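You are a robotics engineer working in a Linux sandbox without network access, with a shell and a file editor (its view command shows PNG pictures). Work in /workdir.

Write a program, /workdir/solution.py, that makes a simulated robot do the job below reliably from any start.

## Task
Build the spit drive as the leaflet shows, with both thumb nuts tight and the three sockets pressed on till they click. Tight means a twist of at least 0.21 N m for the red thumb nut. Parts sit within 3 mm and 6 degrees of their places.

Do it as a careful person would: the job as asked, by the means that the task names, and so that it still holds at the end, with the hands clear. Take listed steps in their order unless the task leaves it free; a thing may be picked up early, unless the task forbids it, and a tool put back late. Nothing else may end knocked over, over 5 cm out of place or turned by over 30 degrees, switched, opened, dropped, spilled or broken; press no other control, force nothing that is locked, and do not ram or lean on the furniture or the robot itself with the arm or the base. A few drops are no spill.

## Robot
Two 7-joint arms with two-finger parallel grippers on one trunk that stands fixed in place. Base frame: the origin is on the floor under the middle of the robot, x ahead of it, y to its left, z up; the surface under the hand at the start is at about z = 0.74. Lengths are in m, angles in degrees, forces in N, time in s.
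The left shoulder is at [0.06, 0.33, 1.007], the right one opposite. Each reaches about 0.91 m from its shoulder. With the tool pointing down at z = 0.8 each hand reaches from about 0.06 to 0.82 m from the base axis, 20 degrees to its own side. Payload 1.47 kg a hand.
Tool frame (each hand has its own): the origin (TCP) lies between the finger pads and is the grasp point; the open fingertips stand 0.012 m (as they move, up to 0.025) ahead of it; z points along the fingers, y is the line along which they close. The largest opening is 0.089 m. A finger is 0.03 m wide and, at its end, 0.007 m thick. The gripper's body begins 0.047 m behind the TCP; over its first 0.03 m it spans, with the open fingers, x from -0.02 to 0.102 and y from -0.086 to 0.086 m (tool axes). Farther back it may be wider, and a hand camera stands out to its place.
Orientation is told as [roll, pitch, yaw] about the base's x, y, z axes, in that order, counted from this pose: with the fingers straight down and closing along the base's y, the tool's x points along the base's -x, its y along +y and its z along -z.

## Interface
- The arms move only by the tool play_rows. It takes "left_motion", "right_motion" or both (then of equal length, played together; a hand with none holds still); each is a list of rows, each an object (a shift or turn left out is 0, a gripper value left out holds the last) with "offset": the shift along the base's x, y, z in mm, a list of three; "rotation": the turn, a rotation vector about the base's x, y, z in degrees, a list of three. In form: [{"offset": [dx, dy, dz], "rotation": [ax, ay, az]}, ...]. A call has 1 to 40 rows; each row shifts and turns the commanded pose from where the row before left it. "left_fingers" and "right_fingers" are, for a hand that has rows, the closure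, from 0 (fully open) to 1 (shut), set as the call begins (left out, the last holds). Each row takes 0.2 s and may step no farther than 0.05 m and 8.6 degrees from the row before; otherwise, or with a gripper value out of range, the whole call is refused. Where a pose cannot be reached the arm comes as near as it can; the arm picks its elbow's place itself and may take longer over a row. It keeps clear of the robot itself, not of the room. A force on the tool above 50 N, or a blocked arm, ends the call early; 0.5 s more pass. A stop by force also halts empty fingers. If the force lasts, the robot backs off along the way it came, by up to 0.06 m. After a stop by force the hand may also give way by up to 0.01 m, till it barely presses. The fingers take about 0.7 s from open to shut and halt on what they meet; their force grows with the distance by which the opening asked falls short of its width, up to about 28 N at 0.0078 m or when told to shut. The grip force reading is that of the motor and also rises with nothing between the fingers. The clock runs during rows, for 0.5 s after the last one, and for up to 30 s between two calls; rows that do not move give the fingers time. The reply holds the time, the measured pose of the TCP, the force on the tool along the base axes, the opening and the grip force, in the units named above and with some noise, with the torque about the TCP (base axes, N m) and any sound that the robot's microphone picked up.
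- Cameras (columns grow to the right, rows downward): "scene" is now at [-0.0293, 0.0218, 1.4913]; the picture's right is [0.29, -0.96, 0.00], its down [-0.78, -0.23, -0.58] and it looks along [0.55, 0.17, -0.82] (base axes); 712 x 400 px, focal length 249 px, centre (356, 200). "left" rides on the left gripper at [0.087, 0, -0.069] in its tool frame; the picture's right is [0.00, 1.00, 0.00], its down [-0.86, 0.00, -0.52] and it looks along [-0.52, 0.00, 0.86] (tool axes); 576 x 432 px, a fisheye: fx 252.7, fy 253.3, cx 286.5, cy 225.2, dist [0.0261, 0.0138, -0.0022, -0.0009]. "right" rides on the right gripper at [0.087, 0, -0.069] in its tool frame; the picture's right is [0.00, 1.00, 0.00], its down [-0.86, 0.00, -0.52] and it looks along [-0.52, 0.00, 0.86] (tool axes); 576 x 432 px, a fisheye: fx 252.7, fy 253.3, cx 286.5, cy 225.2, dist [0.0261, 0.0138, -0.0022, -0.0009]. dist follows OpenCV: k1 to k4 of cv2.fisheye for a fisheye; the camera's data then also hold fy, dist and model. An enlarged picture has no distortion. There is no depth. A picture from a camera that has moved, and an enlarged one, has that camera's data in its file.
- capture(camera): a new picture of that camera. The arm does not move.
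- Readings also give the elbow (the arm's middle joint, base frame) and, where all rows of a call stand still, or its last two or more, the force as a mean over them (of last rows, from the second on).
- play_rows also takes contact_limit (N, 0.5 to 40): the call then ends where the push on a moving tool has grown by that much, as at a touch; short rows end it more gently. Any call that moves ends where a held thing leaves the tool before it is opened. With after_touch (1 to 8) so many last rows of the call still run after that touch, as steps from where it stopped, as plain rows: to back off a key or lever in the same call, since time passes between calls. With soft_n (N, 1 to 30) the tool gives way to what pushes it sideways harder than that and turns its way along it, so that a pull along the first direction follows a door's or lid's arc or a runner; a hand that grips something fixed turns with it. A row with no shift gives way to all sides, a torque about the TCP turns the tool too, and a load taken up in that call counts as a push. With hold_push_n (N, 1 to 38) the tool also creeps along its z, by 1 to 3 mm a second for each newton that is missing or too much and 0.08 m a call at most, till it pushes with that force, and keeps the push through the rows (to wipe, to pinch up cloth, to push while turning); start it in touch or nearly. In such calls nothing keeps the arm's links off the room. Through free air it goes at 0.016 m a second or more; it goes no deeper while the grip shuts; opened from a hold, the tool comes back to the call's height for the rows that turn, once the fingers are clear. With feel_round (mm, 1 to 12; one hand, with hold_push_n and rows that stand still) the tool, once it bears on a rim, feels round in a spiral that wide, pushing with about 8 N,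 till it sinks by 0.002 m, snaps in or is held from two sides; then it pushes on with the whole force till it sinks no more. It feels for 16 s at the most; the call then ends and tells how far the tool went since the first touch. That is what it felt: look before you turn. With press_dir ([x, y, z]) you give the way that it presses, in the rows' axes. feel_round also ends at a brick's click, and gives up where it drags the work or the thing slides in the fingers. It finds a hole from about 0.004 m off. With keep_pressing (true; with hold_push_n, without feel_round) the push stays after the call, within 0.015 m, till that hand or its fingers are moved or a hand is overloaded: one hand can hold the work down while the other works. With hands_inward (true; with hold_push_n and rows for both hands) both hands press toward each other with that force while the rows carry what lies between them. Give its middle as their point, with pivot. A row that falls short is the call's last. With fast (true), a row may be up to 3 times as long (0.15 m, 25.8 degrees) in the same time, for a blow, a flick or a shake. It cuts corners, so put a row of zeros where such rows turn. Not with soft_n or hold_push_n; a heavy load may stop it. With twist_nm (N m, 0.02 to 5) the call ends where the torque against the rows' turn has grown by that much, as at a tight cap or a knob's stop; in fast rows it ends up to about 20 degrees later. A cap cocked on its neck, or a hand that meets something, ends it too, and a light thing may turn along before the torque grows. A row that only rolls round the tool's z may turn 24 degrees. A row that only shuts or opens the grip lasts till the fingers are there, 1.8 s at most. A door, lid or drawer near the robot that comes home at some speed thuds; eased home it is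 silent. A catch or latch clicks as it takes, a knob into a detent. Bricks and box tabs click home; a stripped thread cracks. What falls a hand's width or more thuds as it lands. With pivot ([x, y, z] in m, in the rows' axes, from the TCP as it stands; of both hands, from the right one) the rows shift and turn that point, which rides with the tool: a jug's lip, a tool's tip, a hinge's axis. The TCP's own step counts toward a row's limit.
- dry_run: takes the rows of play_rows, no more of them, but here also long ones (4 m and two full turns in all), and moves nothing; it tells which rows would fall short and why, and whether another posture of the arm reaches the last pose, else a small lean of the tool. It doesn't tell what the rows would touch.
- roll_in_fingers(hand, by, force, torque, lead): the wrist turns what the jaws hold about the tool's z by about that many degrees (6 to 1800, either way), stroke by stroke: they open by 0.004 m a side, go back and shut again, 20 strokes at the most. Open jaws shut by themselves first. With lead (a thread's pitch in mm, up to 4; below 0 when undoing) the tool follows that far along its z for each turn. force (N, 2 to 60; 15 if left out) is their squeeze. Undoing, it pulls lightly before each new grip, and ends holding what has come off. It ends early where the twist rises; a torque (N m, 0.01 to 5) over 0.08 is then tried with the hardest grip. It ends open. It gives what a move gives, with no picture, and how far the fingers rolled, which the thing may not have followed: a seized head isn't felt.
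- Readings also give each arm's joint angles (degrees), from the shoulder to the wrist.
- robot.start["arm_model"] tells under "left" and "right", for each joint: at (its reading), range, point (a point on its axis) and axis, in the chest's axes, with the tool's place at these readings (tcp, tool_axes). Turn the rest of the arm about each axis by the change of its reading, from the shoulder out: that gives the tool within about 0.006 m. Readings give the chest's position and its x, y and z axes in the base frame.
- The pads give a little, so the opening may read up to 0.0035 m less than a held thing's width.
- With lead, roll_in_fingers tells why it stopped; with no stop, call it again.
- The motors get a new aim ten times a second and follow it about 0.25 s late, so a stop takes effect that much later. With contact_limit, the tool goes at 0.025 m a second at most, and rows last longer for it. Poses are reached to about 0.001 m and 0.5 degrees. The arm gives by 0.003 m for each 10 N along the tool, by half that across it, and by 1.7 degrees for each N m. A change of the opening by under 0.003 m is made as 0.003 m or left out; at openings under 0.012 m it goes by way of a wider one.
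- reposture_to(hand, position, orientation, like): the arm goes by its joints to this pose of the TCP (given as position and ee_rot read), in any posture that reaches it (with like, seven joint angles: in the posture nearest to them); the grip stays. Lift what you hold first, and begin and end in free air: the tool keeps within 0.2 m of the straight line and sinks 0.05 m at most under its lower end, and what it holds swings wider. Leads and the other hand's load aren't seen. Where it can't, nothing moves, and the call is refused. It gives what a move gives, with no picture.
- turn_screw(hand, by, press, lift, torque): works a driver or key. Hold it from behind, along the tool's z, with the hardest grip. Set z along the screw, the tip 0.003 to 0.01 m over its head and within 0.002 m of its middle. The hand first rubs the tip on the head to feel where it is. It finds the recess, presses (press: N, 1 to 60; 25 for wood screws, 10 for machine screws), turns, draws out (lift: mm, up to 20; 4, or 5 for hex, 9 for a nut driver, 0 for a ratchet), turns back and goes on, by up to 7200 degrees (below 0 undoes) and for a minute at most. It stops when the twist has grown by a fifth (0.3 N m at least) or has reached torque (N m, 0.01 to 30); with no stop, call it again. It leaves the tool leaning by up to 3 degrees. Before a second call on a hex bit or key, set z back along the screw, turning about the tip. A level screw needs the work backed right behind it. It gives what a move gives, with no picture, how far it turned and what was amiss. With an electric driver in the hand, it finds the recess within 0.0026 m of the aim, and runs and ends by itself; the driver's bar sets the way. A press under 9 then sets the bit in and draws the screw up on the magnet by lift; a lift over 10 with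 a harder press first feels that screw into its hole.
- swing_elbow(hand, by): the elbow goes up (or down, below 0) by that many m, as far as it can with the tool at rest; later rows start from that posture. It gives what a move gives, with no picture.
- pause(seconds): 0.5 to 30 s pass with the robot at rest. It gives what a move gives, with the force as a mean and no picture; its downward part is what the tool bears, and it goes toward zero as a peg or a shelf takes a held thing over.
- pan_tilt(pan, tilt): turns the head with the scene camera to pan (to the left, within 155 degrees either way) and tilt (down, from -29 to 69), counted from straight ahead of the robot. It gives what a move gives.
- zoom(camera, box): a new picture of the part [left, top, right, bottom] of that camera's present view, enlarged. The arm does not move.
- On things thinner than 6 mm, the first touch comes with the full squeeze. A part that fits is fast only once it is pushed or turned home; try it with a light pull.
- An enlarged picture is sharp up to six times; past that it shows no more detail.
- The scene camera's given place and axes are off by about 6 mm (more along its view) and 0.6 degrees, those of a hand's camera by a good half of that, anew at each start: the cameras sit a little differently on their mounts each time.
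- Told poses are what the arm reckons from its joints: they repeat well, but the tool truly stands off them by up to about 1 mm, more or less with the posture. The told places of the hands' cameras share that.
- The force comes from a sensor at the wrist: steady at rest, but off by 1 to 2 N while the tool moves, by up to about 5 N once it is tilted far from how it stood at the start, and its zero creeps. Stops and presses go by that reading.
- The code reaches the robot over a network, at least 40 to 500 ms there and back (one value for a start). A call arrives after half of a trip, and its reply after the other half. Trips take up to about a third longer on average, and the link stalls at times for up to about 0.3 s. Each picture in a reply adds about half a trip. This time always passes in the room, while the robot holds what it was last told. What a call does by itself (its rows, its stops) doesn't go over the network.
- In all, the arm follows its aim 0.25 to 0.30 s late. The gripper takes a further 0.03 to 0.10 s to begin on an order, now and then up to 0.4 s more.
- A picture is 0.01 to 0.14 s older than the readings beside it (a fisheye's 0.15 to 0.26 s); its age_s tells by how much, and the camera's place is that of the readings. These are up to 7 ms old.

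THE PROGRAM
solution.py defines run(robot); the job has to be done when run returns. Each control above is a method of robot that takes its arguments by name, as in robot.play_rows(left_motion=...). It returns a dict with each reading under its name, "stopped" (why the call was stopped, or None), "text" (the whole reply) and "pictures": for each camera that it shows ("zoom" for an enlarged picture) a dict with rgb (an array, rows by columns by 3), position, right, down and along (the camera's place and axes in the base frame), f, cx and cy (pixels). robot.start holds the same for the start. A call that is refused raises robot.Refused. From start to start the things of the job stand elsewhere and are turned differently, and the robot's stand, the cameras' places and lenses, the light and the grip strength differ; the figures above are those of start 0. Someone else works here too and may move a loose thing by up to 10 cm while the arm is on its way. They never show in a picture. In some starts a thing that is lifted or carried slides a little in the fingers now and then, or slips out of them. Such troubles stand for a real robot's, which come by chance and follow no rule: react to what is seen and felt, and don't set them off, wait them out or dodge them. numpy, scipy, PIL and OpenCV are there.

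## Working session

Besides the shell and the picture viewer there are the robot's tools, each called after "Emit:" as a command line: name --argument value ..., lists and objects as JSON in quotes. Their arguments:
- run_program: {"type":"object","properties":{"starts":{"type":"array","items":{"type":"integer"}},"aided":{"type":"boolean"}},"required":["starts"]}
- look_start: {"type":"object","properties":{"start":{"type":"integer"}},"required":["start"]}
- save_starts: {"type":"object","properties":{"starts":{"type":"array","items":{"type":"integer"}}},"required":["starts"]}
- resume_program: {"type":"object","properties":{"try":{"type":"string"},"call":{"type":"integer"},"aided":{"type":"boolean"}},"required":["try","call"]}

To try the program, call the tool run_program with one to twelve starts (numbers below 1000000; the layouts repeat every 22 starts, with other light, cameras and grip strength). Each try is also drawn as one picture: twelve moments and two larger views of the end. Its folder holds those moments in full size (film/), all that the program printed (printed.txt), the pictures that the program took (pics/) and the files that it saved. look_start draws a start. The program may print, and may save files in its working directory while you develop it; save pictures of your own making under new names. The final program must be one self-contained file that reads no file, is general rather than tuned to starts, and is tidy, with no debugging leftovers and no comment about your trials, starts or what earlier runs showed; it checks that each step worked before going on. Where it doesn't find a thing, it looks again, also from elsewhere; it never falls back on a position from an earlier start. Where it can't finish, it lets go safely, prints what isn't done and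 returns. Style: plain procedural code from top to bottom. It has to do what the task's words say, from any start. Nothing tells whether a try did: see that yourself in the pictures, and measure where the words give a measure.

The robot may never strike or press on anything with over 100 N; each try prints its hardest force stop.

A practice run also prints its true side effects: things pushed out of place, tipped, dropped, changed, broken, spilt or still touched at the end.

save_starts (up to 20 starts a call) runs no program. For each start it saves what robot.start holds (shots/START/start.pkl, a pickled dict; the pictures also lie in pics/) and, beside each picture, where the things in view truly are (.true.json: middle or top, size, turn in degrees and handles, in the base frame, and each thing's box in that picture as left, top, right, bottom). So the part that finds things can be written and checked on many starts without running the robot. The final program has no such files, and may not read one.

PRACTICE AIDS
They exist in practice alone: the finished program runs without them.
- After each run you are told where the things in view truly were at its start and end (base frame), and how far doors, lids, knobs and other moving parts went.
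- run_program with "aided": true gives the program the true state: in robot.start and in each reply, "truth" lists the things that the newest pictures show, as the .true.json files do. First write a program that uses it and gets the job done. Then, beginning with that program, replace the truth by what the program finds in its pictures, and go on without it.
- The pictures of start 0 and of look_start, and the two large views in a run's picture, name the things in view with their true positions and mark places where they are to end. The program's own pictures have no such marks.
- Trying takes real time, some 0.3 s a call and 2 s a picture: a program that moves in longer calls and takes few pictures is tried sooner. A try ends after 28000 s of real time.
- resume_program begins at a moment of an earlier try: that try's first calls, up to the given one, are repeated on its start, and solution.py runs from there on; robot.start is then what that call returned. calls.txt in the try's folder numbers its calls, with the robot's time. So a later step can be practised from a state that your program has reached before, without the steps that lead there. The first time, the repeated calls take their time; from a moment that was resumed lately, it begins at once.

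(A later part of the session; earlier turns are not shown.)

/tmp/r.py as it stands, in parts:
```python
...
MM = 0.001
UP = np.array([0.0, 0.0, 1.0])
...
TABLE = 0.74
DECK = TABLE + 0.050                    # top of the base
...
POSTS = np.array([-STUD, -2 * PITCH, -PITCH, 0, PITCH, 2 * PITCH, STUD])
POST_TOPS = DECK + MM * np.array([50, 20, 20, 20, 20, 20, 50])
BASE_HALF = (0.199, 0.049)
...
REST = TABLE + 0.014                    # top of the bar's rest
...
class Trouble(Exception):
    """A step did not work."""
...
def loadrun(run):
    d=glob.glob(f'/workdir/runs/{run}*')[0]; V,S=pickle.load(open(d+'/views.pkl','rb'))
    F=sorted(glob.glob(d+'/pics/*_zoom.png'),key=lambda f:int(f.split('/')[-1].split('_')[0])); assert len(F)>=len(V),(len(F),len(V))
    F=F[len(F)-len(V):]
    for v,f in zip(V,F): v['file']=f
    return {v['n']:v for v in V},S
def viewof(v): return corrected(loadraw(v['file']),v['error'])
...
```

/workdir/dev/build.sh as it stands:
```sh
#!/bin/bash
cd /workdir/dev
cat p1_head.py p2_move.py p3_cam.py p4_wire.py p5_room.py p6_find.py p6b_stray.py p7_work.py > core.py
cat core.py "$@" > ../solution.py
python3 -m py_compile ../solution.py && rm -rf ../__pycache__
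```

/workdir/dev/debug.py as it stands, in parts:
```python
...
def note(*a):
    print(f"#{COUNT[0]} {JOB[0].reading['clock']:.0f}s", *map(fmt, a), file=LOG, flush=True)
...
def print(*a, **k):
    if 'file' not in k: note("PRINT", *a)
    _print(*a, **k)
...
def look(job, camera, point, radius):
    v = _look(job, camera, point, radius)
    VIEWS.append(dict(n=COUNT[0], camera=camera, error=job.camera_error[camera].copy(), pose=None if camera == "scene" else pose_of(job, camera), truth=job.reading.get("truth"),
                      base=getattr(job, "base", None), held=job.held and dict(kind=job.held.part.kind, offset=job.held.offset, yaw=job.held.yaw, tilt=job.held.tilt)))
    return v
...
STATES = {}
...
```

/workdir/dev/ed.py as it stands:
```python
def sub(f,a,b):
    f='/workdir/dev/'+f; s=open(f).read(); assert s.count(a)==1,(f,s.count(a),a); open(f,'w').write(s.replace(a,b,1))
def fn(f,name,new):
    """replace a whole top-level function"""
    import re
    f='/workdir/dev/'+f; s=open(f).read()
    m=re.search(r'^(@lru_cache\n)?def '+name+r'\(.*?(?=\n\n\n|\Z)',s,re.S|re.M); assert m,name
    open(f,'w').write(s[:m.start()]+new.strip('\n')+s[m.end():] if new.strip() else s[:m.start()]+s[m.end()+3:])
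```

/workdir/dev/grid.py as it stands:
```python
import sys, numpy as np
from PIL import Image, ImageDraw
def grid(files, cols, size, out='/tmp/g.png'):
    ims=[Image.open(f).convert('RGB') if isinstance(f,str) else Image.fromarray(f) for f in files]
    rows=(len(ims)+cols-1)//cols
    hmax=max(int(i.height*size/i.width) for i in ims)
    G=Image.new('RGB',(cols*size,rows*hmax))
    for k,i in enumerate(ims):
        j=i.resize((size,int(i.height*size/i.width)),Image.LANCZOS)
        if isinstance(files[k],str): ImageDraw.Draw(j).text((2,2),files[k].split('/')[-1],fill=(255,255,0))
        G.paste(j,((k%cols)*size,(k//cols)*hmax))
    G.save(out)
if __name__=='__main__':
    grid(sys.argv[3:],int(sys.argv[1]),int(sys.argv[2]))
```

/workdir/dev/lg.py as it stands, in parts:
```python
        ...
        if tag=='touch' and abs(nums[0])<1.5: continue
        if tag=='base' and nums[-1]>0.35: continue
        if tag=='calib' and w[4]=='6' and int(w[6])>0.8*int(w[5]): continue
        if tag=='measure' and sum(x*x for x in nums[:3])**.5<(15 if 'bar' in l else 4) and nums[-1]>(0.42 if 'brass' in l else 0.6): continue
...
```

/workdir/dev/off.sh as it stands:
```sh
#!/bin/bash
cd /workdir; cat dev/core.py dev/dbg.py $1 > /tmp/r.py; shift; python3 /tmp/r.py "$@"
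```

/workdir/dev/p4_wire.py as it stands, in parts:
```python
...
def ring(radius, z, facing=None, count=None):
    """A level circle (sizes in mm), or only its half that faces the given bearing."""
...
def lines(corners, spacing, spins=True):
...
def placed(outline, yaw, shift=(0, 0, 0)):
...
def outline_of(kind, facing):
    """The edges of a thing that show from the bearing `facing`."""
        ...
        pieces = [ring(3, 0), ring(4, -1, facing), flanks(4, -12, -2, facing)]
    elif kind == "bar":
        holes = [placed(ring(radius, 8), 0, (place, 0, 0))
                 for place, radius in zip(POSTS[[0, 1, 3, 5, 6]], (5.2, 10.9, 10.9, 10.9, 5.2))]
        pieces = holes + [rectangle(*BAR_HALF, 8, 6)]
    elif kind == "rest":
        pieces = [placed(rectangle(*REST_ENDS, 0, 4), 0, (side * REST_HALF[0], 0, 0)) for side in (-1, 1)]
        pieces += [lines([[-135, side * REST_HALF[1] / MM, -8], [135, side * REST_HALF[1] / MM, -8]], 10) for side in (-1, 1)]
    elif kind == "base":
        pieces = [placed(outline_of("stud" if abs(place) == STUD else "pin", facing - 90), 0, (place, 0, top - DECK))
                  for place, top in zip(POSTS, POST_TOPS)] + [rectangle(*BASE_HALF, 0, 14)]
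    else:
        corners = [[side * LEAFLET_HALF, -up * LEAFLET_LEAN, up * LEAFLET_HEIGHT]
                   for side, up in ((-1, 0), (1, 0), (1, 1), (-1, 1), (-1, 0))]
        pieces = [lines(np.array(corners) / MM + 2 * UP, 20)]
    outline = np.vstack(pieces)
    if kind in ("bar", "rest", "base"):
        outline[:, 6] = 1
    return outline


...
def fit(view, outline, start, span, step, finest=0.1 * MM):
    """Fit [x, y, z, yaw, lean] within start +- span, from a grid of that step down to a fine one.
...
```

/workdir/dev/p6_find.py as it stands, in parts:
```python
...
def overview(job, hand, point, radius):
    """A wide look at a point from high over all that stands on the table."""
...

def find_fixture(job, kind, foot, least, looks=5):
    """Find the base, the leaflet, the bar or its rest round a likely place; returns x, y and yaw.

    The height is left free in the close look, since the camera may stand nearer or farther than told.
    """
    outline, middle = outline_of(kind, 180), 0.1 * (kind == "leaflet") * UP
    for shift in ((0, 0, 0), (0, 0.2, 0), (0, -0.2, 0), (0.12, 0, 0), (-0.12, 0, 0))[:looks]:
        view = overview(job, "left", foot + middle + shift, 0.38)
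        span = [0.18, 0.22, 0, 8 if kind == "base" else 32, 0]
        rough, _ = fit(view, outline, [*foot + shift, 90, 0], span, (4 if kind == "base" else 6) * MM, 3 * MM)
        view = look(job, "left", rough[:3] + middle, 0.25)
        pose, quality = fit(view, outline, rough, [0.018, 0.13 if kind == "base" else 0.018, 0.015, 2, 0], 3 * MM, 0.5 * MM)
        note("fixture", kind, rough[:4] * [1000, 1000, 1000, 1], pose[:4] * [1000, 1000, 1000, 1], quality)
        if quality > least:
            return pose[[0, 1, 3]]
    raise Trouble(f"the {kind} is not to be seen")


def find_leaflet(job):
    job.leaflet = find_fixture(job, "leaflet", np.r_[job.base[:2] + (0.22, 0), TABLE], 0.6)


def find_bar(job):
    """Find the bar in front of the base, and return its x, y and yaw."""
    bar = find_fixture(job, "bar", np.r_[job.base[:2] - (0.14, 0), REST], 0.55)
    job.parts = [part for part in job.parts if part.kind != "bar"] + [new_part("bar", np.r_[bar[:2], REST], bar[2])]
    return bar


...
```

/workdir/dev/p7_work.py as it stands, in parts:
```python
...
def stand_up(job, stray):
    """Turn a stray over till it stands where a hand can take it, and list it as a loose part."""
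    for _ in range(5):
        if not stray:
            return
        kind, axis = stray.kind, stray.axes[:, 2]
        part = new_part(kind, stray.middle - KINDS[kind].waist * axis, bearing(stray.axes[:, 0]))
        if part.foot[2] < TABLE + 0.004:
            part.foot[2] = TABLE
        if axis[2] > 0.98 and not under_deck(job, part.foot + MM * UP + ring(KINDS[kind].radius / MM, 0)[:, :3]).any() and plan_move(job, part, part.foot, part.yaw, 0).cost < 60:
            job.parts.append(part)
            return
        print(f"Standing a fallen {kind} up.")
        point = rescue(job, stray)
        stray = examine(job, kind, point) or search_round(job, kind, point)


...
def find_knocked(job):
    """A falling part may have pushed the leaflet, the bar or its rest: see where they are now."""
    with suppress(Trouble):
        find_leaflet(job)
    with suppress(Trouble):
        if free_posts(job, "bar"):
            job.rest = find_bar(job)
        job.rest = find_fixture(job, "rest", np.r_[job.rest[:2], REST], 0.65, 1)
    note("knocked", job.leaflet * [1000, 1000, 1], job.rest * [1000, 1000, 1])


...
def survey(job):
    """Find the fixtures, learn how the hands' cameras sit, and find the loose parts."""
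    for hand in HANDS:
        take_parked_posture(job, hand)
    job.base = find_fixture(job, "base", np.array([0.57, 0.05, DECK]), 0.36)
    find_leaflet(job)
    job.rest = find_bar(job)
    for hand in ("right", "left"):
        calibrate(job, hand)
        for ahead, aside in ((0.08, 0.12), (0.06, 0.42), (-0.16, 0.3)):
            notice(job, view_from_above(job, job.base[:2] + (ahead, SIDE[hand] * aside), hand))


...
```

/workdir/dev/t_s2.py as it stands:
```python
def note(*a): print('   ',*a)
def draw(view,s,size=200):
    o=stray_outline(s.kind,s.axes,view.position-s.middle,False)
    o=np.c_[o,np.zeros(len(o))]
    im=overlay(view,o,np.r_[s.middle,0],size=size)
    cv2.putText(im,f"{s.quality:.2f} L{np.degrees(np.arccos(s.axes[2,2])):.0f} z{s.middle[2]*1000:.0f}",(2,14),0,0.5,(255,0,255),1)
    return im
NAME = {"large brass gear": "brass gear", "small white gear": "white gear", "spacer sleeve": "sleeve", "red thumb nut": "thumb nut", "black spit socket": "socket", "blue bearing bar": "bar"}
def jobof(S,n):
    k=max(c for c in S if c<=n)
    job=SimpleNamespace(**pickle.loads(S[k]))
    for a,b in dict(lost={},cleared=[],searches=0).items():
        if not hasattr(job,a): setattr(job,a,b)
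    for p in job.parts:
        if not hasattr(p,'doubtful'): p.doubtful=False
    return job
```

```bash
cd /workdir/dev; python3 - <<'E'
from ed import *
sub('p4_wire.py','''    elif kind == "base":
''','''    elif kind == "deck":
        x, y = np.array(BASE_HALF) / MM
        pieces = [lines([[side * x, -y, 0], [side * x, y, 0]], 2.5) for side in (-1, 1)]
        pieces += [lines([[-x, side * y, 0], [x, side * y, 0]], 6) for side in (-1, 1)]
        pieces += [placed(ring(3, 0, count=8), 0, (place, 0, top - DECK)) for place, top in zip(POSTS, POST_TOPS)]
    elif kind == "base":
''')
sub('p4_wire.py','("bar", "rest", "base")','("bar", "rest", "deck", "base")')
fn('p6_find.py','find_fixture','''def find_fixture(job, kind, place, z, least, looks=5):
    """Find the leaflet, the base's deck, the bar or its rest round a likely place; returns x, y and yaw.

    The height is left free in the close look, since the camera may stand nearer or farther than told.
    """
    outline, middle = outline_of(kind, 180), 0.1 * (kind == "leaflet") * UP
    turn, along, step = (8, 0.13, 4 * MM) if kind == "deck" else (32, 0.018, 6 * MM)
    for shift in ((0, 0), (0, 0.15), (0, -0.15), (-0.1, 0.3), (-0.1, -0.3))[:looks]:
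        foot = np.r_[np.add(place[:2], shift), z]
        view = overview(job, "left", foot + middle, 0.38)
        rough, _ = fit(view, outline, [*foot, 90, 0], [0.18, 0.22, 0, turn, 0], step, 3 * MM)
        view = look(job, "left", rough[:3] + middle, 0.25)
        pose, quality = fit(view, outline, rough, [0.018, along, 0.015, 2, 0], 3 * MM, 0.5 * MM)
        note("fixture", kind, rough[:4] * [1000, 1000, 1000, 1], pose[:4] * [1000, 1000, 1000, 1], quality)
        if quality > least:
            return pose[[0, 1, 3]]
    raise Trouble(f"the {kind} is not to be seen")
''')
s=open('p6_find.py').read()
a=s.index('def find_leaflet(job):'); b=s.index('def find_bar(')
open('p6_find.py','w').write(s[:a]+s[b:])
sub('p6_find.py','''find_fixture(job, "bar", np.r_[job.base[:2] - (0.14, 0), REST], 0.55)''','''find_fixture(job, "bar", job.base[:2] - (0.14, 0), REST, 0.6)''')
sub('p7_work.py','''    job.base = find_fixture(job, "base", np.array([0.57, 0.05, DECK]), 0.36)
    find_leaflet(job)
''','''    job.leaflet = find_fixture(job, "leaflet", (0.8, 0.05), TABLE, 0.7)
    job.base = find_fixture(job, "deck", job.leaflet[:2] - (0.25, 0), DECK, 0.52)
''')
sub('p7_work.py','''        find_leaflet(job)
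''','''        job.leaflet = find_fixture(job, "leaflet", job.leaflet, TABLE, 0.7, 2)
''')
sub('p7_work.py','''find_fixture(job, "rest", np.r_[job.rest[:2], REST], 0.65, 1)''','''find_fixture(job, "rest", job.rest, REST, 0.65, 1)''')
E
cat > x_probe.py <<'E'
def calibrate(job, hand): raise SystemExit
_run2 = run
def run(robot):
    try: _run2(robot)
    except SystemExit: pickle.dump((VIEWS, STATES), open("views.pkl", "wb"))
E
./build.sh debug.py x_probe.py; cd ..; for s in 23 25 33; do echo "== $s"; dev/lg.sh 039_start$s | cut -c1-140; done; grep -h "force on the tool\b.*limit\|above 50\|stopped" runs/039_start25/log.txt runs/039_start33/log.txt runs/039_start36/log.txt | grep -v "changed by as much\|torque asked" | cut -c1-260
```

```text
== 23
--- /workdir/runs/039_start23
#23 37s calib 6 [ 2. -14. 0.] (19, 22) (15, 18) (14, 15) [ -2.058 0.273 -1.522 1.274 2.155 -3.854 476.255 -41.217 89950.349]
#43 78s calib 6 [-2. 0. 0.] (18, 20) (14, 14) (16, 18) [ -2.23 -2.792 -2.878 0.4 1.568 -2.984 475.762 -40.557 90037.273]
#150 286s PRINT something is in the fingers' way to the sleeve; trying again
#155 300s measure sleeve [-13.35 -11.55 0. ] 0.05
#155 300s PRINT the sleeve is not where it was; trying again
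#228 438s grip thumb nut [-1.238 -1.575 -0.225] 0.00 0.00 0.85 [0.852 0.853 0.853]
#253 634s measure thumb nut [0. 1.65 0. ] 0.15
#253 634s PRINT the thumb nut is not where it was; trying again
#284 837s PRINT no hand can take the socket to its place; trying again
#292 870s stray socket 3 [ 415.855 -132.467 756. ] [0. 0. 1.] 0.69
#292 870s PRINT Standing a fallen socket up.
#292 870s rescue right [ 0.41 -0.132 0.773 0. 20. ] [-0.031 0. 0.085] 0.00 0.05 0.00 -26.26
#311 924s stray socket 3 [ 460.311 -379.14 756.5 ] [0. 0. 1.] 0.78
#322 952s grip socket [-2.587 -1.406 0.113] -0.18 0.00 0.80 [0.8 0.805 0.805]
#404 1084s grip socket [-1.35 -1.462 -0.45 ] 0.18 0.00 0.84 [0.837 0.837 0.837]
#429 1114s tilts gea0 gea0 gea0 gea0 sle0 gea0 sle0 bar0 nut0 nut0 soc0 soc0 soc0
#431 1122s PRINT The spit drive is built.
#431 1122s END real 1009.49
== 25
--- /workdir/runs/039_start25
#26 41s calib 6 [10. 4. 0.] (19, 19) (15, 15) (12, 12) [ 3.517 0.661 -1.043 1.556 1.507 5.165 574.068 58.921 89968.591]
#46 81s calib 6 [0. 0. 0.] (19, 21) (14, 15) (15, 17) [ -1.314 1.188 -0.357 -4.81 6.387 2.238 573.792 60.227 89949.4 ]
#120 226s seat white gear [ 1.1 -0.9 3.2] -12.52 0.89 [ 0.469 -0.469 1.563] 0.89
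#175 334s seat sleeve [-0.2 1.5 -2.4] 167.83 0.50 [-0.656 0.938 -1.437] 0.51
#203 382s PRINT the fingers did not get the thumb nut; trying again
#208 397s measure thumb nut [-1.2 7.05 0. ] 0.10
#208 397s PRINT the thumb nut is not where it was; trying again
#216 409s knocked [723.667 10.352 107.667] [397.417 83.477 85.677]
#232 465s stray thumb nut 3 [ 516.617 -110.798 751.75 ] [ 0. -0.036 0.999] 0.66
#232 465s PRINT Standing a fallen thumb nut up.
#232 465s rescue left [ 0.5 -0.106 0.771 -15. 20. ] [-0.03 0.008 0.085] 0.53 0.04 0.03 14.20
#252 528s stray thumb nut 3 [519.299 381.189 752.25 ] [ 0.036 -0.071 0.997] 0.76
#435 1152s tilts gea0 gea0 gea0 gea0 sle0 gea0 sle0 bar0 nut0 nut0 soc0 soc0 soc0
#437 1159s PRINT The spit drive is built.
#437 1159s END real 1164.03
== 33
--- /workdir/runs/039_start33
#23 31s calib 6 [6. 0. 0.] (20, 21) (15, 15) (14, 14) [ -2.537 -2.759 -3.785 6.557 -2.764 2.025 476.311 160.584 90009.411]
#43 67s calib 6 [0. 4. 0.] (20, 21) (12, 14) (15, 18) [ -1.978 -3.976 6.244 1.311 2.882 6.725 475.2 159.663 89932.433]
#154 247s measure sleeve [ -6.225 -13.35 0. ] 0.84
#229 515s PRINT the fingers did not get the thumb nut; trying again
#234 524s measure thumb nut [-11.85 11.7 0. ] 0.05
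#234 524s PRINT the thumb nut is not where it was; trying again
#356 884s seat socket [ 0.4 -0.3 7.5] 0.11 0.90 [ 0.375 -0.281 7.563] 0.90
#378 910s tilts gea0 gea0 gea0 gea0 sle0 gea0 sle0 bar0 nut0 nut0 soc0 soc1 soc0
#380 915s PRINT The spit drive is built.
#380 915s END real 939.44
#370 1047s    . play l 5 {'hold_push_n': 8, 'feel_round': 2} [573.1  60.3 862.6  -7.7   0.9] F [0.5, -0.9, 0.0] w 0.03 J [-103  -46  116   97   45   66   -7] ['stopped in row 5 (left hand): it sank and bears again, or is held from two sides; the commanded pose
#387 1066s    . play l 1 {} [574.5  61.4 882.3 -27.9  -0.8] F [-1.4, 0.8, 2.5] w 0.01 J [-106  -44  118   94   41   69  -25] ['heard: snap', 'stopped in row 1 (left hand): the force on the tool passed its limit at 55 N (the readings are from after the ']
#297 786s    . play l 1 {} [474.5 273.  882.1  -7.8  -0.3] F [0.0, 0.5, 0.5] w 0.01 J [ -8  -3  16 135   1  48  -1] ['heard: snap', 'stopped in row 1 (left hand): the force on the tool passed its limit at 50 N (the readings are from after the ']
#258 580s    . play r 23 {} [ 700.2 -358.   804.1   -4.3    0.1] F [0.7, 0.3, -0.4] w 0.00 J [-16  45  19  81 -16  56  11] ['stopped in row 10 (right hand): the held thing left the tool; the commanded pose is now the measured one']
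#343 876s    . play l 1 {} [626.8 123.1 882.2 -20.3  -0.1] F [-0.3, -0.5, 0.1] w 0.01 J [-120  -43  125   88   37   68  -22] ['heard: snap', 'stopped in row 1 (left hand): the force on the tool passed its limit at 50 N (the readings are from after the ']
```

```bash
cd /workdir/dev; python3 - <<'E'
from ed import *
sub('p7_work.py','''print(f"Standing a fallen {kind} up.")''','''print(f"Standing a stray {kind} where a hand can take it.")''')
s=open('lg.py').read()
s=s.replace("        if tag=='base'","        if tag=='fixture' and nums[-1]>(0.62 if 'deck' in l else 0.8): continue\n        if tag=='drag' and nums[0]<0: continue\n        if tag=='base'")
s=s.replace("if tag=='calib' and w[4]=='6' and int(w[6])>0.8*int(w[5]): continue","if tag=='calib' and w[3]=='6' and max(abs(x) for x in nums[:2])<15 and int(re.findall(r'\\((\\d+), (\\d+)\\)',l)[0][0])>=17: continue")
open('lg.py','w').write(s)
E
./build.sh debug.py
```

```text
(no output)
```

Emit:
run_program --starts '[22,27,54,26,28,30,38,40]' --aided true

```text
start 22: the program ran to its end; ended at 32 s after 21 calls; force stops 0; side effects: none; picture: runs/045_start22/film.png
truly, at the start (base frame, m): large brass gear middle [0.676, 0.308, 0.763], turned 22.0 degrees; large brass gear middle [0.586, 0.49, 0.763], turned -28.0 degrees; large brass gear middle [0.463, 0.516, 0.763], turned 135.0 degrees; small white gear middle [0.761, -0.156, 0.752], turned 71.0 degrees; spacer sleeve middle [0.453, 0.608, 0.753], turned 97.0 degrees; small white gear middle [0.493, -0.242, 0.752], turned -52.0 degrees; spacer sleeve middle [0.339, 0.32, 0.753], turned -162.0 degrees; blue bearing bar middle [0.434, 0.24, 0.758], turned -93.0 degrees; red thumb nut middle [0.395, -0.215, 0.749], turned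 168.0 degrees; red thumb nut middle [0.51, -0.046, 0.749], turned -60.0 degrees; black spit socket middle [0.348, -0.157, 0.756], turned -149.0 degrees; black spit socket middle [0.437, -0.097, 0.756], turned 139.0 degrees; black spit socket middle [0.711, -0.289, 0.756], turned 67.0 degrees; bar rest middle [0.434, 0.24, 0.747], turned -93.0 degrees
truly, at the end (base frame, m): large brass gear middle [0.676, 0.308, 0.763], turned 22.0 degrees; large brass gear middle [0.586, 0.49, 0.763], turned -28.0 degrees; large brass gear middle [0.463, 0.516, 0.763], turned 135.0 degrees; small white gear middle [0.761, -0.156, 0.752], turned 71.0 degrees; spacer sleeve middle [0.453, 0.608, 0.753], turned 97.0 degrees; small white gear middle [0.493, -0.242, 0.752], turned -52.0 degrees; spacer sleeve middle [0.339, 0.32, 0.753], turned -162.0 degrees; blue bearing bar middle [0.434, 0.24, 0.758], turned -93.0 degrees; red thumb nut middle [0.395, -0.215, 0.749], turned 168.0 degrees; red thumb nut middle [0.51, -0.046, 0.749], turned -60.0 degrees; black spit socket middle [0.348, -0.157, 0.756], turned -149.0 degrees; black spit socket middle [0.437, -0.097, 0.756], turned 139.0 degrees; black spit socket middle [0.711, -0.289, 0.756], turned 67.0 degrees
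Giving up: the deck is not to be seen.
ine 563, in free_ways
    heights = height_map(job, job.parts)
  File "solution.py", line 478, in height_map
    blocks = [(DECK, box(job.base, *map(around, BASE_HALF))),
                         ^^^^^^^^
AttributeError: 'types.SimpleNamespace' object has no attribute 'base'. Did you mean: 'bases'?

start 27: the program ran to its end; ended at 1291 s after 546 calls; force stops 0; side effects: none; picture: runs/045_start27/film.png
truly, at the start (base frame, m): large brass gear middle [0.727, 0.195, 0.763], turned -106.0 degrees; large brass gear middle [0.689, 0.429, 0.763], turned 104.0 degrees; large brass gear middle [0.506, 0.406, 0.763], turned -21.0 degrees; small white gear middle [0.578, -0.379, 0.752], turned -16.0 degrees; spacer sleeve middle [0.401, 0.305, 0.753], turned 163.0 degrees; small white gear middle [0.728, 0.075, 0.752], turned 46.0 degrees; spacer sleeve middle [0.606, 0.553, 0.753], turned -112.0 degrees; blue bearing bar middle [0.496, 0.108, 0.758], turned -104.0 degrees; red thumb nut middle [0.469, -0.214, 0.749], turned -17.0 degrees; red thumb nut middle [0.557, -0.156, 0.749], turned 87.0 degrees; black spit socket middle [0.447, -0.296, 0.756], turned 44.0 degrees; black spit socket middle [0.41, -0.156, 0.756], turned -175.0 degrees; black spit socket middle [0.662, -0.157, 0.756], turned 117.0 degrees; bar rest middle [0.496, 0.108, 0.747], turned -104.0 degrees
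truly, at the end (base frame, m): large brass gear middle [0.625, -0.003, 0.813], turned -128.0 degrees; large brass gear middle [0.625, 0.223, 0.813], turned 89.0 degrees; large brass gear middle [0.625, 0.11, 0.813], turned -37.0 degrees; small white gear middle [0.625, 0.054, 0.802], turned -13.0 degrees; spacer sleeve middle [0.625, -0.068, 0.803], turned 76.0 degrees; small white gear middle [0.625, 0.167, 0.802], turned 46.0 degrees; spacer sleeve middle [0.625, 0.288, 0.803], turned -47.0 degrees; blue bearing bar middle [0.626, 0.11, 0.82], turned -90.0 degrees; red thumb nut middle [0.625, -0.068, 0.833], turned -4.0 degrees; red thumb nut middle [0.625, 0.288, 0.833], turned -26.0 degrees; black spit socket middle [0.625, -0.003, 0.841], turned 93.0 degrees; black spit socket middle [0.625, 0.223, 0.841], turned -180.0 degrees; black spit socket middle [0.625, 0.11, 0.841], turned 0.0 degrees
the fingers did not get the brass gear; trying again
the brass gear is not where it was; trying again
the thumb nut slipped out of the fingers; trying again
Standing a stray thumb nut where a hand can take it.
Standing a stray thumb nut where a hand can take it.
Standing a stray thumb nut where a hand can take it.
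the socket slipped out of the fingers; trying again
The spit drive is built.

start 54: the program ran to its end; ended at 1033 s after 417 calls; force stops 3, the hardest at 50 N; side effects: none; picture: runs/045_start54/film.png
truly, at the start (base frame, m): large brass gear middle [0.509, 0.282, 0.763], turned 159.0 degrees; large brass gear middle [0.661, 0.379, 0.763], turned -144.0 degrees; large brass gear middle [0.682, 0.071, 0.763], turned -112.0 degrees; small white gear middle [0.637, -0.301, 0.752], turned -125.0 degrees; spacer sleeve middle [0.543, 0.38, 0.753], turned -3.0 degrees; small white gear middle [0.39, -0.284, 0.752], turned -11.0 degrees; spacer sleeve middle [0.409, 0.371, 0.753], turned -117.0 degrees; blue bearing bar middle [0.49, -0.028, 0.758], turned -99.0 degrees; red thumb nut middle [0.667, -0.47, 0.749], turned 129.0 degrees; red thumb nut middle [0.667, -0.173, 0.749], turned -44.0 degrees; black spit socket middle [0.543, -0.34, 0.756], turned 177.0 degrees; black spit socket middle [0.543, -0.273, 0.756], turned -109.0 degrees; black spit socket middle [0.752, -0.385, 0.756], turned -116.0 degrees; bar rest middle [0.49, -0.028, 0.747], turned -99.0 degrees
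truly, at the end (base frame, m): large brass gear middle [0.575, 0.01, 0.813], turned 143.0 degrees; large brass gear middle [0.575, 0.123, 0.813], turned -164.0 degrees; large brass gear middle [0.575, -0.103, 0.813], turned -127.0 degrees; small white gear middle [0.575, -0.047, 0.802], turned -102.0 degrees; spacer sleeve middle [0.575, 0.188, 0.803], turned -94.0 degrees; small white gear middle [0.575, 0.067, 0.802], turned 19.0 degrees; spacer sleeve middle [0.575, -0.168, 0.803], turned 162.0 degrees; blue bearing bar middle [0.574, 0.011, 0.82], turned -90.0 degrees; red thumb nut middle [0.575, -0.168, 0.833], turned 165.0 degrees; red thumb nut middle [0.575, 0.188, 0.833], turned -5.0 degrees; black spit socket middle [0.575, 0.01, 0.841], turned 179.0 degrees; black spit socket middle [0.575, 0.123, 0.841], turned -92.0 degrees; black spit socket middle [0.575, -0.103, 0.841], turned -90.0 degrees
the fingers did not get the white gear; trying again
the white gear is not where it was; trying again
The spit drive is built.

start 26: the program ran to its end; ended at 30 s after 21 calls; force stops 0; side effects: none; picture: runs/045_start26/film.png
truly, at the start (base frame, m): large brass gear middle [0.561, 0.284, 0.763], turned 77.0 degrees; large brass gear middle [0.389, 0.594, 0.763], turned 26.0 degrees; large brass gear middle [0.351, 0.418, 0.763], turned -159.0 degrees; small white gear middle [0.376, -0.261, 0.752], turned 159.0 degrees; spacer sleeve middle [0.602, 0.386, 0.753], turned -78.0 degrees; small white gear middle [0.399, -0.171, 0.752], turned -48.0 degrees; spacer sleeve middle [0.435, 0.388, 0.753], turned -98.0 degrees; blue bearing bar middle [0.301, 0.108, 0.758], turned -84.0 degrees; red thumb nut middle [0.507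, -0.056, 0.749], turned 174.0 degrees; red thumb nut middle [0.438, -0.288, 0.749], turned 2.0 degrees; black spit socket middle [0.508, -0.173, 0.756], turned 168.0 degrees; black spit socket middle [0.395, 0.123, 0.756], turned 162.0 degrees; black spit socket middle [0.558, -0.089, 0.756], turned -121.0 degrees; bar rest middle [0.301, 0.108, 0.747], turned -84.0 degrees; leaflet middle [0.772, 0.251, 0.873], turned -103.0 degrees
truly, at the end (base frame, m): large brass gear middle [0.561, 0.284, 0.763], turned 77.0 degrees; large brass gear middle [0.389, 0.594, 0.763], turned 26.0 degrees; large brass gear middle [0.351, 0.418, 0.763], turned -159.0 degrees; small white gear middle [0.376, -0.261, 0.752], turned 159.0 degrees; spacer sleeve middle [0.602, 0.386, 0.753], turned -78.0 degrees; small white gear middle [0.399, -0.171, 0.752], turned -48.0 degrees; spacer sleeve middle [0.435, 0.388, 0.753], turned -98.0 degrees; blue bearing bar middle [0.301, 0.108, 0.758], turned -84.0 degrees; red thumb nut middle [0.507, -0.056, 0.749], turned 174.0 degrees; red thumb nut middle [0.438, -0.288, 0.749], turned 2.0 degrees; black spit socket middle [0.508, -0.173, 0.756], turned 168.0 degrees; black spit socket middle [0.395, 0.123, 0.756], turned 162.0 degrees; black spit socket middle [0.558, -0.089, 0.756], turned -121.0 degrees; bar rest middle [0.301, 0.108, 0.747], turned -84.0 degrees
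Giving up: the deck is not to be seen.
ine 563, in free_ways
    heights = height_map(job, job.parts)
  File "solution.py", line 478, in height_map
    blocks = [(DECK, box(job.base, *map(around, BASE_HALF))),
                         ^^^^^^^^
AttributeError: 'types.SimpleNamespace' object has no attribute 'base'. Did you mean: 'bases'?

start 28: the program ran to its end; ended at 1132 s after 442 calls; force stops 0; side effects: none; picture: runs/045_start28/film.png
truly, at the start (base frame, m): large brass gear middle [0.769, 0.205, 0.763], turned 53.0 degrees; large brass gear middle [0.492, 0.334, 0.763], turned -119.0 degrees; large brass gear middle [0.721, 0.363, 0.763], turned 63.0 degrees; small white gear middle [0.874, -0.288, 0.752], turned 65.0 degrees; spacer sleeve middle [0.642, 0.526, 0.753], turned -152.0 degrees; small white gear middle [0.638, -0.333, 0.752], turned -23.0 degrees; spacer sleeve middle [0.624, 0.443, 0.753], turned 25.0 degrees; blue bearing bar middle [0.55, -0.039, 0.758], turned -82.0 degrees; red thumb nut middle [0.715, -0.181, 0.749], turned 97.0 degrees; red thumb nut middle [0.761, -0.022, 0.749], turned 51.0 degrees; black spit socket middle [0.727, -0.425, 0.756], turned -149.0 degrees; black spit socket middle [0.463, -0.129, 0.756], turned -110.0 degrees; black spit socket middle [0.543, -0.284, 0.756], turned -104.0 degrees; bar rest middle [0.55, -0.039, 0.747], turned -82.0 degrees
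truly, at the end (base frame, m): large brass gear middle [0.675, -0.054, 0.813], turned 40.0 degrees; large brass gear middle [0.675, 0.06, 0.813], turned -144.0 degrees; large brass gear middle [0.675, 0.173, 0.813], turned 53.0 degrees; small white gear middle [0.675, 0.117, 0.802], turned 74.0 degrees; spacer sleeve middle [0.675, 0.238, 0.803], turned -77.0 degrees; small white gear middle [0.675, 0.003, 0.802], turned -19.0 degrees; spacer sleeve middle [0.674, -0.118, 0.803], turned -40.0 degrees; blue bearing bar middle [0.675, 0.059, 0.82], turned -90.0 degrees; red thumb nut middle [0.675, -0.118, 0.833], turned -176.0 degrees; red thumb nut middle [0.675, 0.238, 0.833], turned 100.0 degrees; black spit socket middle [0.675, -0.054, 0.841], turned -89.0 degrees; black spit socket middle [0.675, 0.173, 0.841], turned -90.0 degrees; black spit socket middle [0.675, 0.06, 0.841], turned -89.0 degrees
the brass gear slipped out of the fingers; trying again
The spit drive is built.

start 30: the program ran to its end; ended at 1115 s after 415 calls; force stops 0; side effects: none; picture: runs/045_start30/film.png
truly, at the start (base frame, m): large brass gear middle [0.623, 0.276, 0.763], turned -46.0 degrees; large brass gear middle [0.607, 0.488, 0.763], turned 17.0 degrees; large brass gear middle [0.406, 0.276, 0.763], turned -137.0 degrees; small white gear middle [0.645, -0.349, 0.752], turned 63.0 degrees; spacer sleeve middle [0.515, 0.466, 0.753], turned -105.0 degrees; small white gear middle [0.642, -0.222, 0.752], turned -30.0 degrees; spacer sleeve middle [0.383, 0.034, 0.753], turned -129.0 degrees; blue bearing bar middle [0.485, -0.031, 0.758], turned -91.0 degrees; red thumb nut middle [0.377, -0.325, 0.749], turned -2.0 degrees; red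 thumb nut middle [0.553, -0.526, 0.749], turned 84.0 degrees; black spit socket middle [0.466, -0.297, 0.756], turned 92.0 degrees; black spit socket middle [0.691, -0.471, 0.756], turned -157.0 degrees; black spit socket middle [0.534, -0.358, 0.756], turned 148.0 degrees; bar rest middle [0.485, -0.031, 0.747], turned -91.0 degrees
truly, at the end (base frame, m): large brass gear middle [0.575, 0.01, 0.813], turned -75.0 degrees; large brass gear middle [0.575, 0.123, 0.813], turned -2.0 degrees; large brass gear middle [0.575, -0.103, 0.813], turned -164.0 degrees; small white gear middle [0.575, -0.047, 0.802], turned 80.0 degrees; spacer sleeve middle [0.575, 0.187, 0.803], turned 150.0 degrees; small white gear middle [0.575, 0.067, 0.802], turned -12.0 degrees; spacer sleeve middle [0.575, -0.169, 0.803], turned -87.0 degrees; blue bearing bar middle [0.576, 0.01, 0.82], turned -90.0 degrees; red thumb nut middle [0.575, 0.188, 0.833], turned 42.0 degrees; red thumb nut middle [0.575, -0.168, 0.833], turned 124.0 degrees; black spit socket middle [0.575, 0.123, 0.841], turned 90.0 degrees; black spit socket middle [0.575, -0.103, 0.841], turned -91.0 degrees; black spit socket middle [0.575, 0.01, 0.841], turned 179.0 degrees
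the thumb nut is not where it was; trying again
The spit drive is built.

start 38: the program ran to its end; ended at 1021 s after 381 calls; force stops 1, the hardest at 50 N; side effects: none; picture: runs/045_start38/film.png
truly, at the start (base frame, m): large brass gear middle [0.654, 0.224, 0.763], turned 6.0 degrees; large brass gear middle [0.661, 0.332, 0.763], turned -4.0 degrees; large brass gear middle [0.591, 0.467, 0.763], turned -163.0 degrees; small white gear middle [0.596, -0.31, 0.752], turned 109.0 degrees; spacer sleeve middle [0.401, 0.319, 0.753], turned -138.0 degrees; small white gear middle [0.729, -0.266, 0.752], turned 83.0 degrees; spacer sleeve middle [0.528, 0.386, 0.753], turned -111.0 degrees; blue bearing bar middle [0.49, 0.088, 0.758], turned -94.0 degrees; red thumb nut middle [0.363, -0.123, 0.749], turned 25.0 degrees; red thumb nut middle [0.594, -0.392, 0.749], turned 43.0 degrees; black spit socket middle [0.684, -0.021, 0.756], turned -141.0 degrees; black spit socket middle [0.666, -0.092, 0.756], turned 80.0 degrees; black spit socket middle [0.532, -0.177, 0.756], turned -167.0 degrees; bar rest middle [0.49, 0.088, 0.747], turned -94.0 degrees
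truly, at the end (base frame, m): large brass gear middle [0.575, -0.003, 0.813], turned -92.0 degrees; large brass gear middle [0.575, 0.11, 0.813], turned -20.0 degrees; large brass gear middle [0.575, 0.223, 0.813], turned -180.0 degrees; small white gear middle [0.575, 0.054, 0.802], turned 108.0 degrees; spacer sleeve middle [0.575, -0.068, 0.803], turned 171.0 degrees; small white gear middle [0.575, 0.166, 0.802], turned 106.0 degrees; spacer sleeve middle [0.575, 0.288, 0.803], turned 162.0 degrees; blue bearing bar middle [0.575, 0.11, 0.82], turned -90.0 degrees; red thumb nut middle [0.575, 0.288, 0.833], turned 74.0 degrees; red thumb nut middle [0.575, -0.068, 0.833], turned 74.0 degrees; black spit socket middle [0.575, 0.223, 0.841], turned -91.0 degrees; black spit socket middle [0.575, 0.11, 0.841], turned 90.0 degrees; black spit socket middle [0.575, -0.003, 0.841], turned -180.0 degrees
The spit drive is built.

start 40: the program ran to its end; ended at 1198 s after 445 calls; force stops 0; side effects: none; picture: runs/045_start40/film.png
truly, at the start (base frame, m): large brass gear middle [0.769, 0.424, 0.763], turned 96.0 degrees; large brass gear middle [0.87, 0.518, 0.763], turned 97.0 degrees; large brass gear middle [0.577, 0.427, 0.763], turned -79.0 degrees; small white gear middle [0.536, -0.368, 0.752], turned -147.0 degrees; spacer sleeve middle [0.456, 0.339, 0.753], turned -70.0 degrees; small white gear middle [0.587, -0.166, 0.752], turned 159.0 degrees; spacer sleeve middle [0.6, 0.134, 0.753], turned -28.0 degrees; blue bearing bar middle [0.522, 0.165, 0.758], turned -89.0 degrees; red thumb nut middle [0.666, -0.243, 0.749], turned 82.0 degrees; black spit socket middle [0.466, -0.178, 0.756], turned 143.0 degrees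; black spit socket middle [0.737, -0.118, 0.756], turned -136.0 degrees; black spit socket middle [0.571, -0.3, 0.756], turned 160.0 degrees; bar rest middle [0.522, 0.165, 0.747], turned -89.0 degrees
truly, at the end (base frame, m): large brass gear middle [0.675, 0.047, 0.813], turned 73.0 degrees; large brass gear middle [0.675, 0.273, 0.813], turned 90.0 degrees; large brass gear middle [0.675, 0.16, 0.813], turned -106.0 degrees; small white gear middle [0.675, 0.103, 0.802], turned -137.0 degrees; spacer sleeve middle [0.675, 0.338, 0.803], turned -156.0 degrees; small white gear middle [0.675, 0.216, 0.802], turned -165.0 degrees; spacer sleeve middle [0.675, -0.019, 0.803], turned -13.0 degrees; blue bearing bar middle [0.675, 0.16, 0.82], turned -90.0 degrees; red thumb nut middle [0.675, 0.338, 0.833], turned 106.0 degrees; red thumb nut middle [0.675, -0.018, 0.833], turned 105.0 degrees; black spit socket middle [0.675, 0.273, 0.841], turned 179.0 degrees; black spit socket middle [0.675, 0.16, 0.841], turned -90.0 degrees; black spit socket middle [0.675, 0.047, 0.841], turned 180.0 degrees
the socket slipped out of the fingers; trying again
Standing a stray socket where a hand can take it.
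The spit drive is built.
```

```bash
cd /workdir
grep -h fixture runs/045_start2[26]/log.txt | sed 's/  */ /g' | cut -c1-120; grep -h "fixture deck" runs/045_start{27,54,28,30,38,40}/log.txt | sed 's/  */ /g' | cut -c1-120; python3 dev/grid.py 5 260 $(ls runs/045_start22/pics/*zoom.png | sed -n '3p;5p;7p;9p;11p') $(ls runs/045_start26/pics/*zoom.png | sed -n '3p;5p;7p;9p;11p')
```

```text
#5 11s fixture leaflet [752. 110. 740. 86.376] [754.25 109.25 737.75 86.489] 0.92
#8 14s fixture deck [374.25 35.25 790. 90. ] [371.25 26.625 778. 90.157] 0.27
#11 17s fixture deck [374.25 251.25 790. 90. ] [370.125 243.75 771.25 89.528] 0.32
#14 20s fixture deck [ 374.25 -232.75 790. 90. ] [ 378.375 -265.75 804.25 90. ] 0.37
#17 25s fixture deck [276.25 259.25 790. 90. ] [277.75 145.25 794.5 89.843] 0.45
#20 30s fixture deck [ 374.25 -294.75 790. 90. ] [ 373.5 -249. 784. 90.157] 0.43
#5 10s fixture leaflet [677. 272. 740. 77.316] [680.375 279.125 737.375 76.523] 0.98
#8 13s fixture deck [288.375 125.125 790. 90.84 ] [280.125 115. 773.5 90.21 ] 0.35
#11 16s fixture deck [288.375 223.125 790. 90. ] [280.5 113.25 772. 90.315] 0.39
#14 20s fixture deck [286.375 123.125 790. 90. ] [278.5 116.75 770.5 90.315] 0.40
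#17 24s fixture deck [190.375 529.125 790. 90. ] [193. 526.125 798.625 90.157] 0.37
#20 29s fixture deck [288.375 -26.875 790. 90. ] [280.125 -34.375 772.75 90.315] 0.36
#8 14s fixture deck [529.75 93.125 790. 90. ] [532.75 97.25 780.625 89.685] 0.32
#11 17s fixture deck [627.75 113.125 790. 90. ] [625.875 111.625 797.5 90. ] 0.63
#8 14s fixture deck [577.625 9. 790. 90. ] [576.5 10.125 792.25 90.157] 0.72
#8 15s fixture deck [674.5 57. 790. 90. ] [674.125 57.375 792.25 89.843] 0.66
#8 16s fixture deck [378.25 -0.125 790. 90. ] [378.625 -4.625 795.25 90.315] 0.31
#11 20s fixture deck [378.25 13.875 790. 90.84 ] [381.625 9. 802. 90.367] 0.31
#14 25s fixture deck [ 380.25 -436.125 790. 90. ] [ 380.25 -434.25 792.625 90.157] 0.40
#17 31s fixture deck [578.25 1.875 790. 90. ] [578.625 2.625 791.5 90.157] 0.73
#8 15s fixture deck [576.75 109.25 790. 90. ] [574.875 110. 794.125 90. ] 0.69
#8 15s fixture deck [671.75 157.375 790. 90. ] [670.25 158.5 793.75 89.843] 0.72
```

View /tmp/g.png

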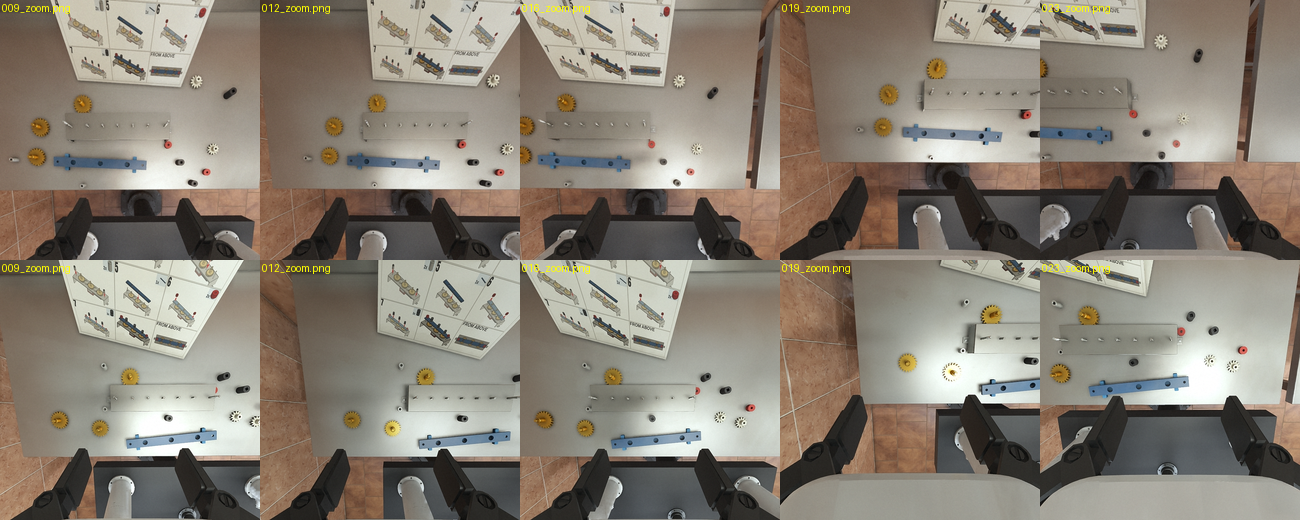

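```bash
cd /workdir/dev; cat > /tmp/t.py <<'E'
exec(open('/workdir/dev/t_s2.py').read())
import re
TR={'22':(575,160),'27':(625,110),'45':(475,-40),'46':(575,-40),'54':(575,10),'55':(475,160),'26':(475,210),'28':(675,60),'30':(575,10),'38':(575,110),'40':(675,160)}
o=outline_of('deck',180)
for d in sorted(glob.glob('/workdir/runs/04[45]_*')):
    run=d.split('/')[-1]; tr=np.array(TR[run.split('start')[1]])/1000
    V,S=loadrun(run); ns=[int(m[1])-1 for l in open(d+'/log.txt') if (m:=re.match(r'#(\d+) \S+ fixture (deck|base)',l))]
    for n in ns:
        view=viewof(V[n]); t=time.time(); y=V[n]['pose'][1]
        R=[]
        for band in np.arange(-0.15,0.13,0.03):
            r,_=fit(view,o,[tr[0]+band-0.011,y,DECK,90,0],[0.015,0.22,0,8,0],3*MM,3*MM)
            R.append(fit(view,o,r,[0.006,0.006,0.015,1,0],3*MM,MM))
        good=[q for p,q in R if np.hypot(*(p[:2]-tr))<0.02]; bad=[(round(q,2),((p[:2]-tr)*1000).round()) for p,q in R if np.hypot(*(p[:2]-tr))>=0.02]
        print(run,n,round(y-tr[1],2),np.round(good,2),max(bad,key=lambda b:b[0]),round(time.time()-t,1))
E
./off.sh /tmp/t.py
```

```text
044_start22 4 -0.11 [0.59 0.59] (np.float64(0.37), array([-111.,   77.])) 1.3
044_start27 4 -0.06 [0.18 0.57 0.57] (np.float64(0.29), array([-92., -20.])) 1.3
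044_start45 4 0.09 [0.5] (np.float64(0.48), array([  8., -54.])) 1.3
044_start46 4 0.09 [0.65 0.65] (np.float64(0.28), array([-143.,   44.])) 1.2
044_start46 7 0.29 [] (np.float64(0.32), array([  9., 401.])) 1.3
044_start54 4 0.04 [0.64 0.64] (np.float64(0.28), array([-57., -25.])) 1.3
044_start55 4 -0.11 [0.27 0.61 0.61] (np.float64(0.38), array([-105.,  -55.])) 1.5
045_start22 7 -0.05 [0.54 0.54] (np.float64(0.37), array([-112.,   80.])) 1.3
045_start22 10 0.1 [0.53 0.53] (np.float64(0.33), array([ 92., -93.])) 1.2
045_start22 13 -0.2 [0.56] (np.float64(0.3), array([103., -54.])) 1.2
045_start22 16 0.25 [] (np.float64(0.34), array([-3., 53.])) 1.3
045_start22 19 -0.35 [] (np.float64(0.29), array([ 100., -139.])) 1.3
045_start26 7 0.07 [] (np.float64(0.55), array([ -2., -54.])) 1.0
045_start26 10 0.22 [0.44] (np.float64(0.37), array([-98.,  -2.])) 1.2
045_start26 13 -0.08 [] (np.float64(0.54), array([ -2., -47.])) 1.3
045_start26 16 0.37 [] (np.float64(0.35), array([  1., 351.])) 1.1
045_start26 19 -0.23 [] (np.float64(0.61), array([ -1., -54.])) 1.2
045_start27 7 0.05 [0.51 0.51] (np.float64(0.31), array([-91., -13.])) 1.5
045_start27 10 0.2 [0.63 0.63] (np.float64(0.35), array([-94.,  -3.])) 1.2
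045_start28 7 -0.06 [0.61 0.61] (np.float64(0.39), array([-100.,  -88.])) 1.5
045_start30 7 -0.11 [0.56 0.56] (np.float64(0.29), array([-98., -72.])) 1.3
045_start30 10 0.04 [0.58 0.58] (np.float64(0.29), array([-92., -49.])) 1.2
045_start30 13 -0.25 [] (np.float64(0.42), array([  0., -67.])) 1.4
045_start30 16 0.19 [0.72 0.72] (np.float64(0.36), array([-61.,  -7.])) 1.5
045_start38 7 -0.05 [0.59 0.59] (np.float64(0.3), array([-59.,  -3.])) 1.2
045_start40 7 -0.02 [0.33 0.57 0.4 ] (np.float64(0.43), array([-93.,  10.])) 1.3
045_start54 7 0.01 [0.62 0.62] (np.float64(0.25), array([-56., -30.])) 1.2
```

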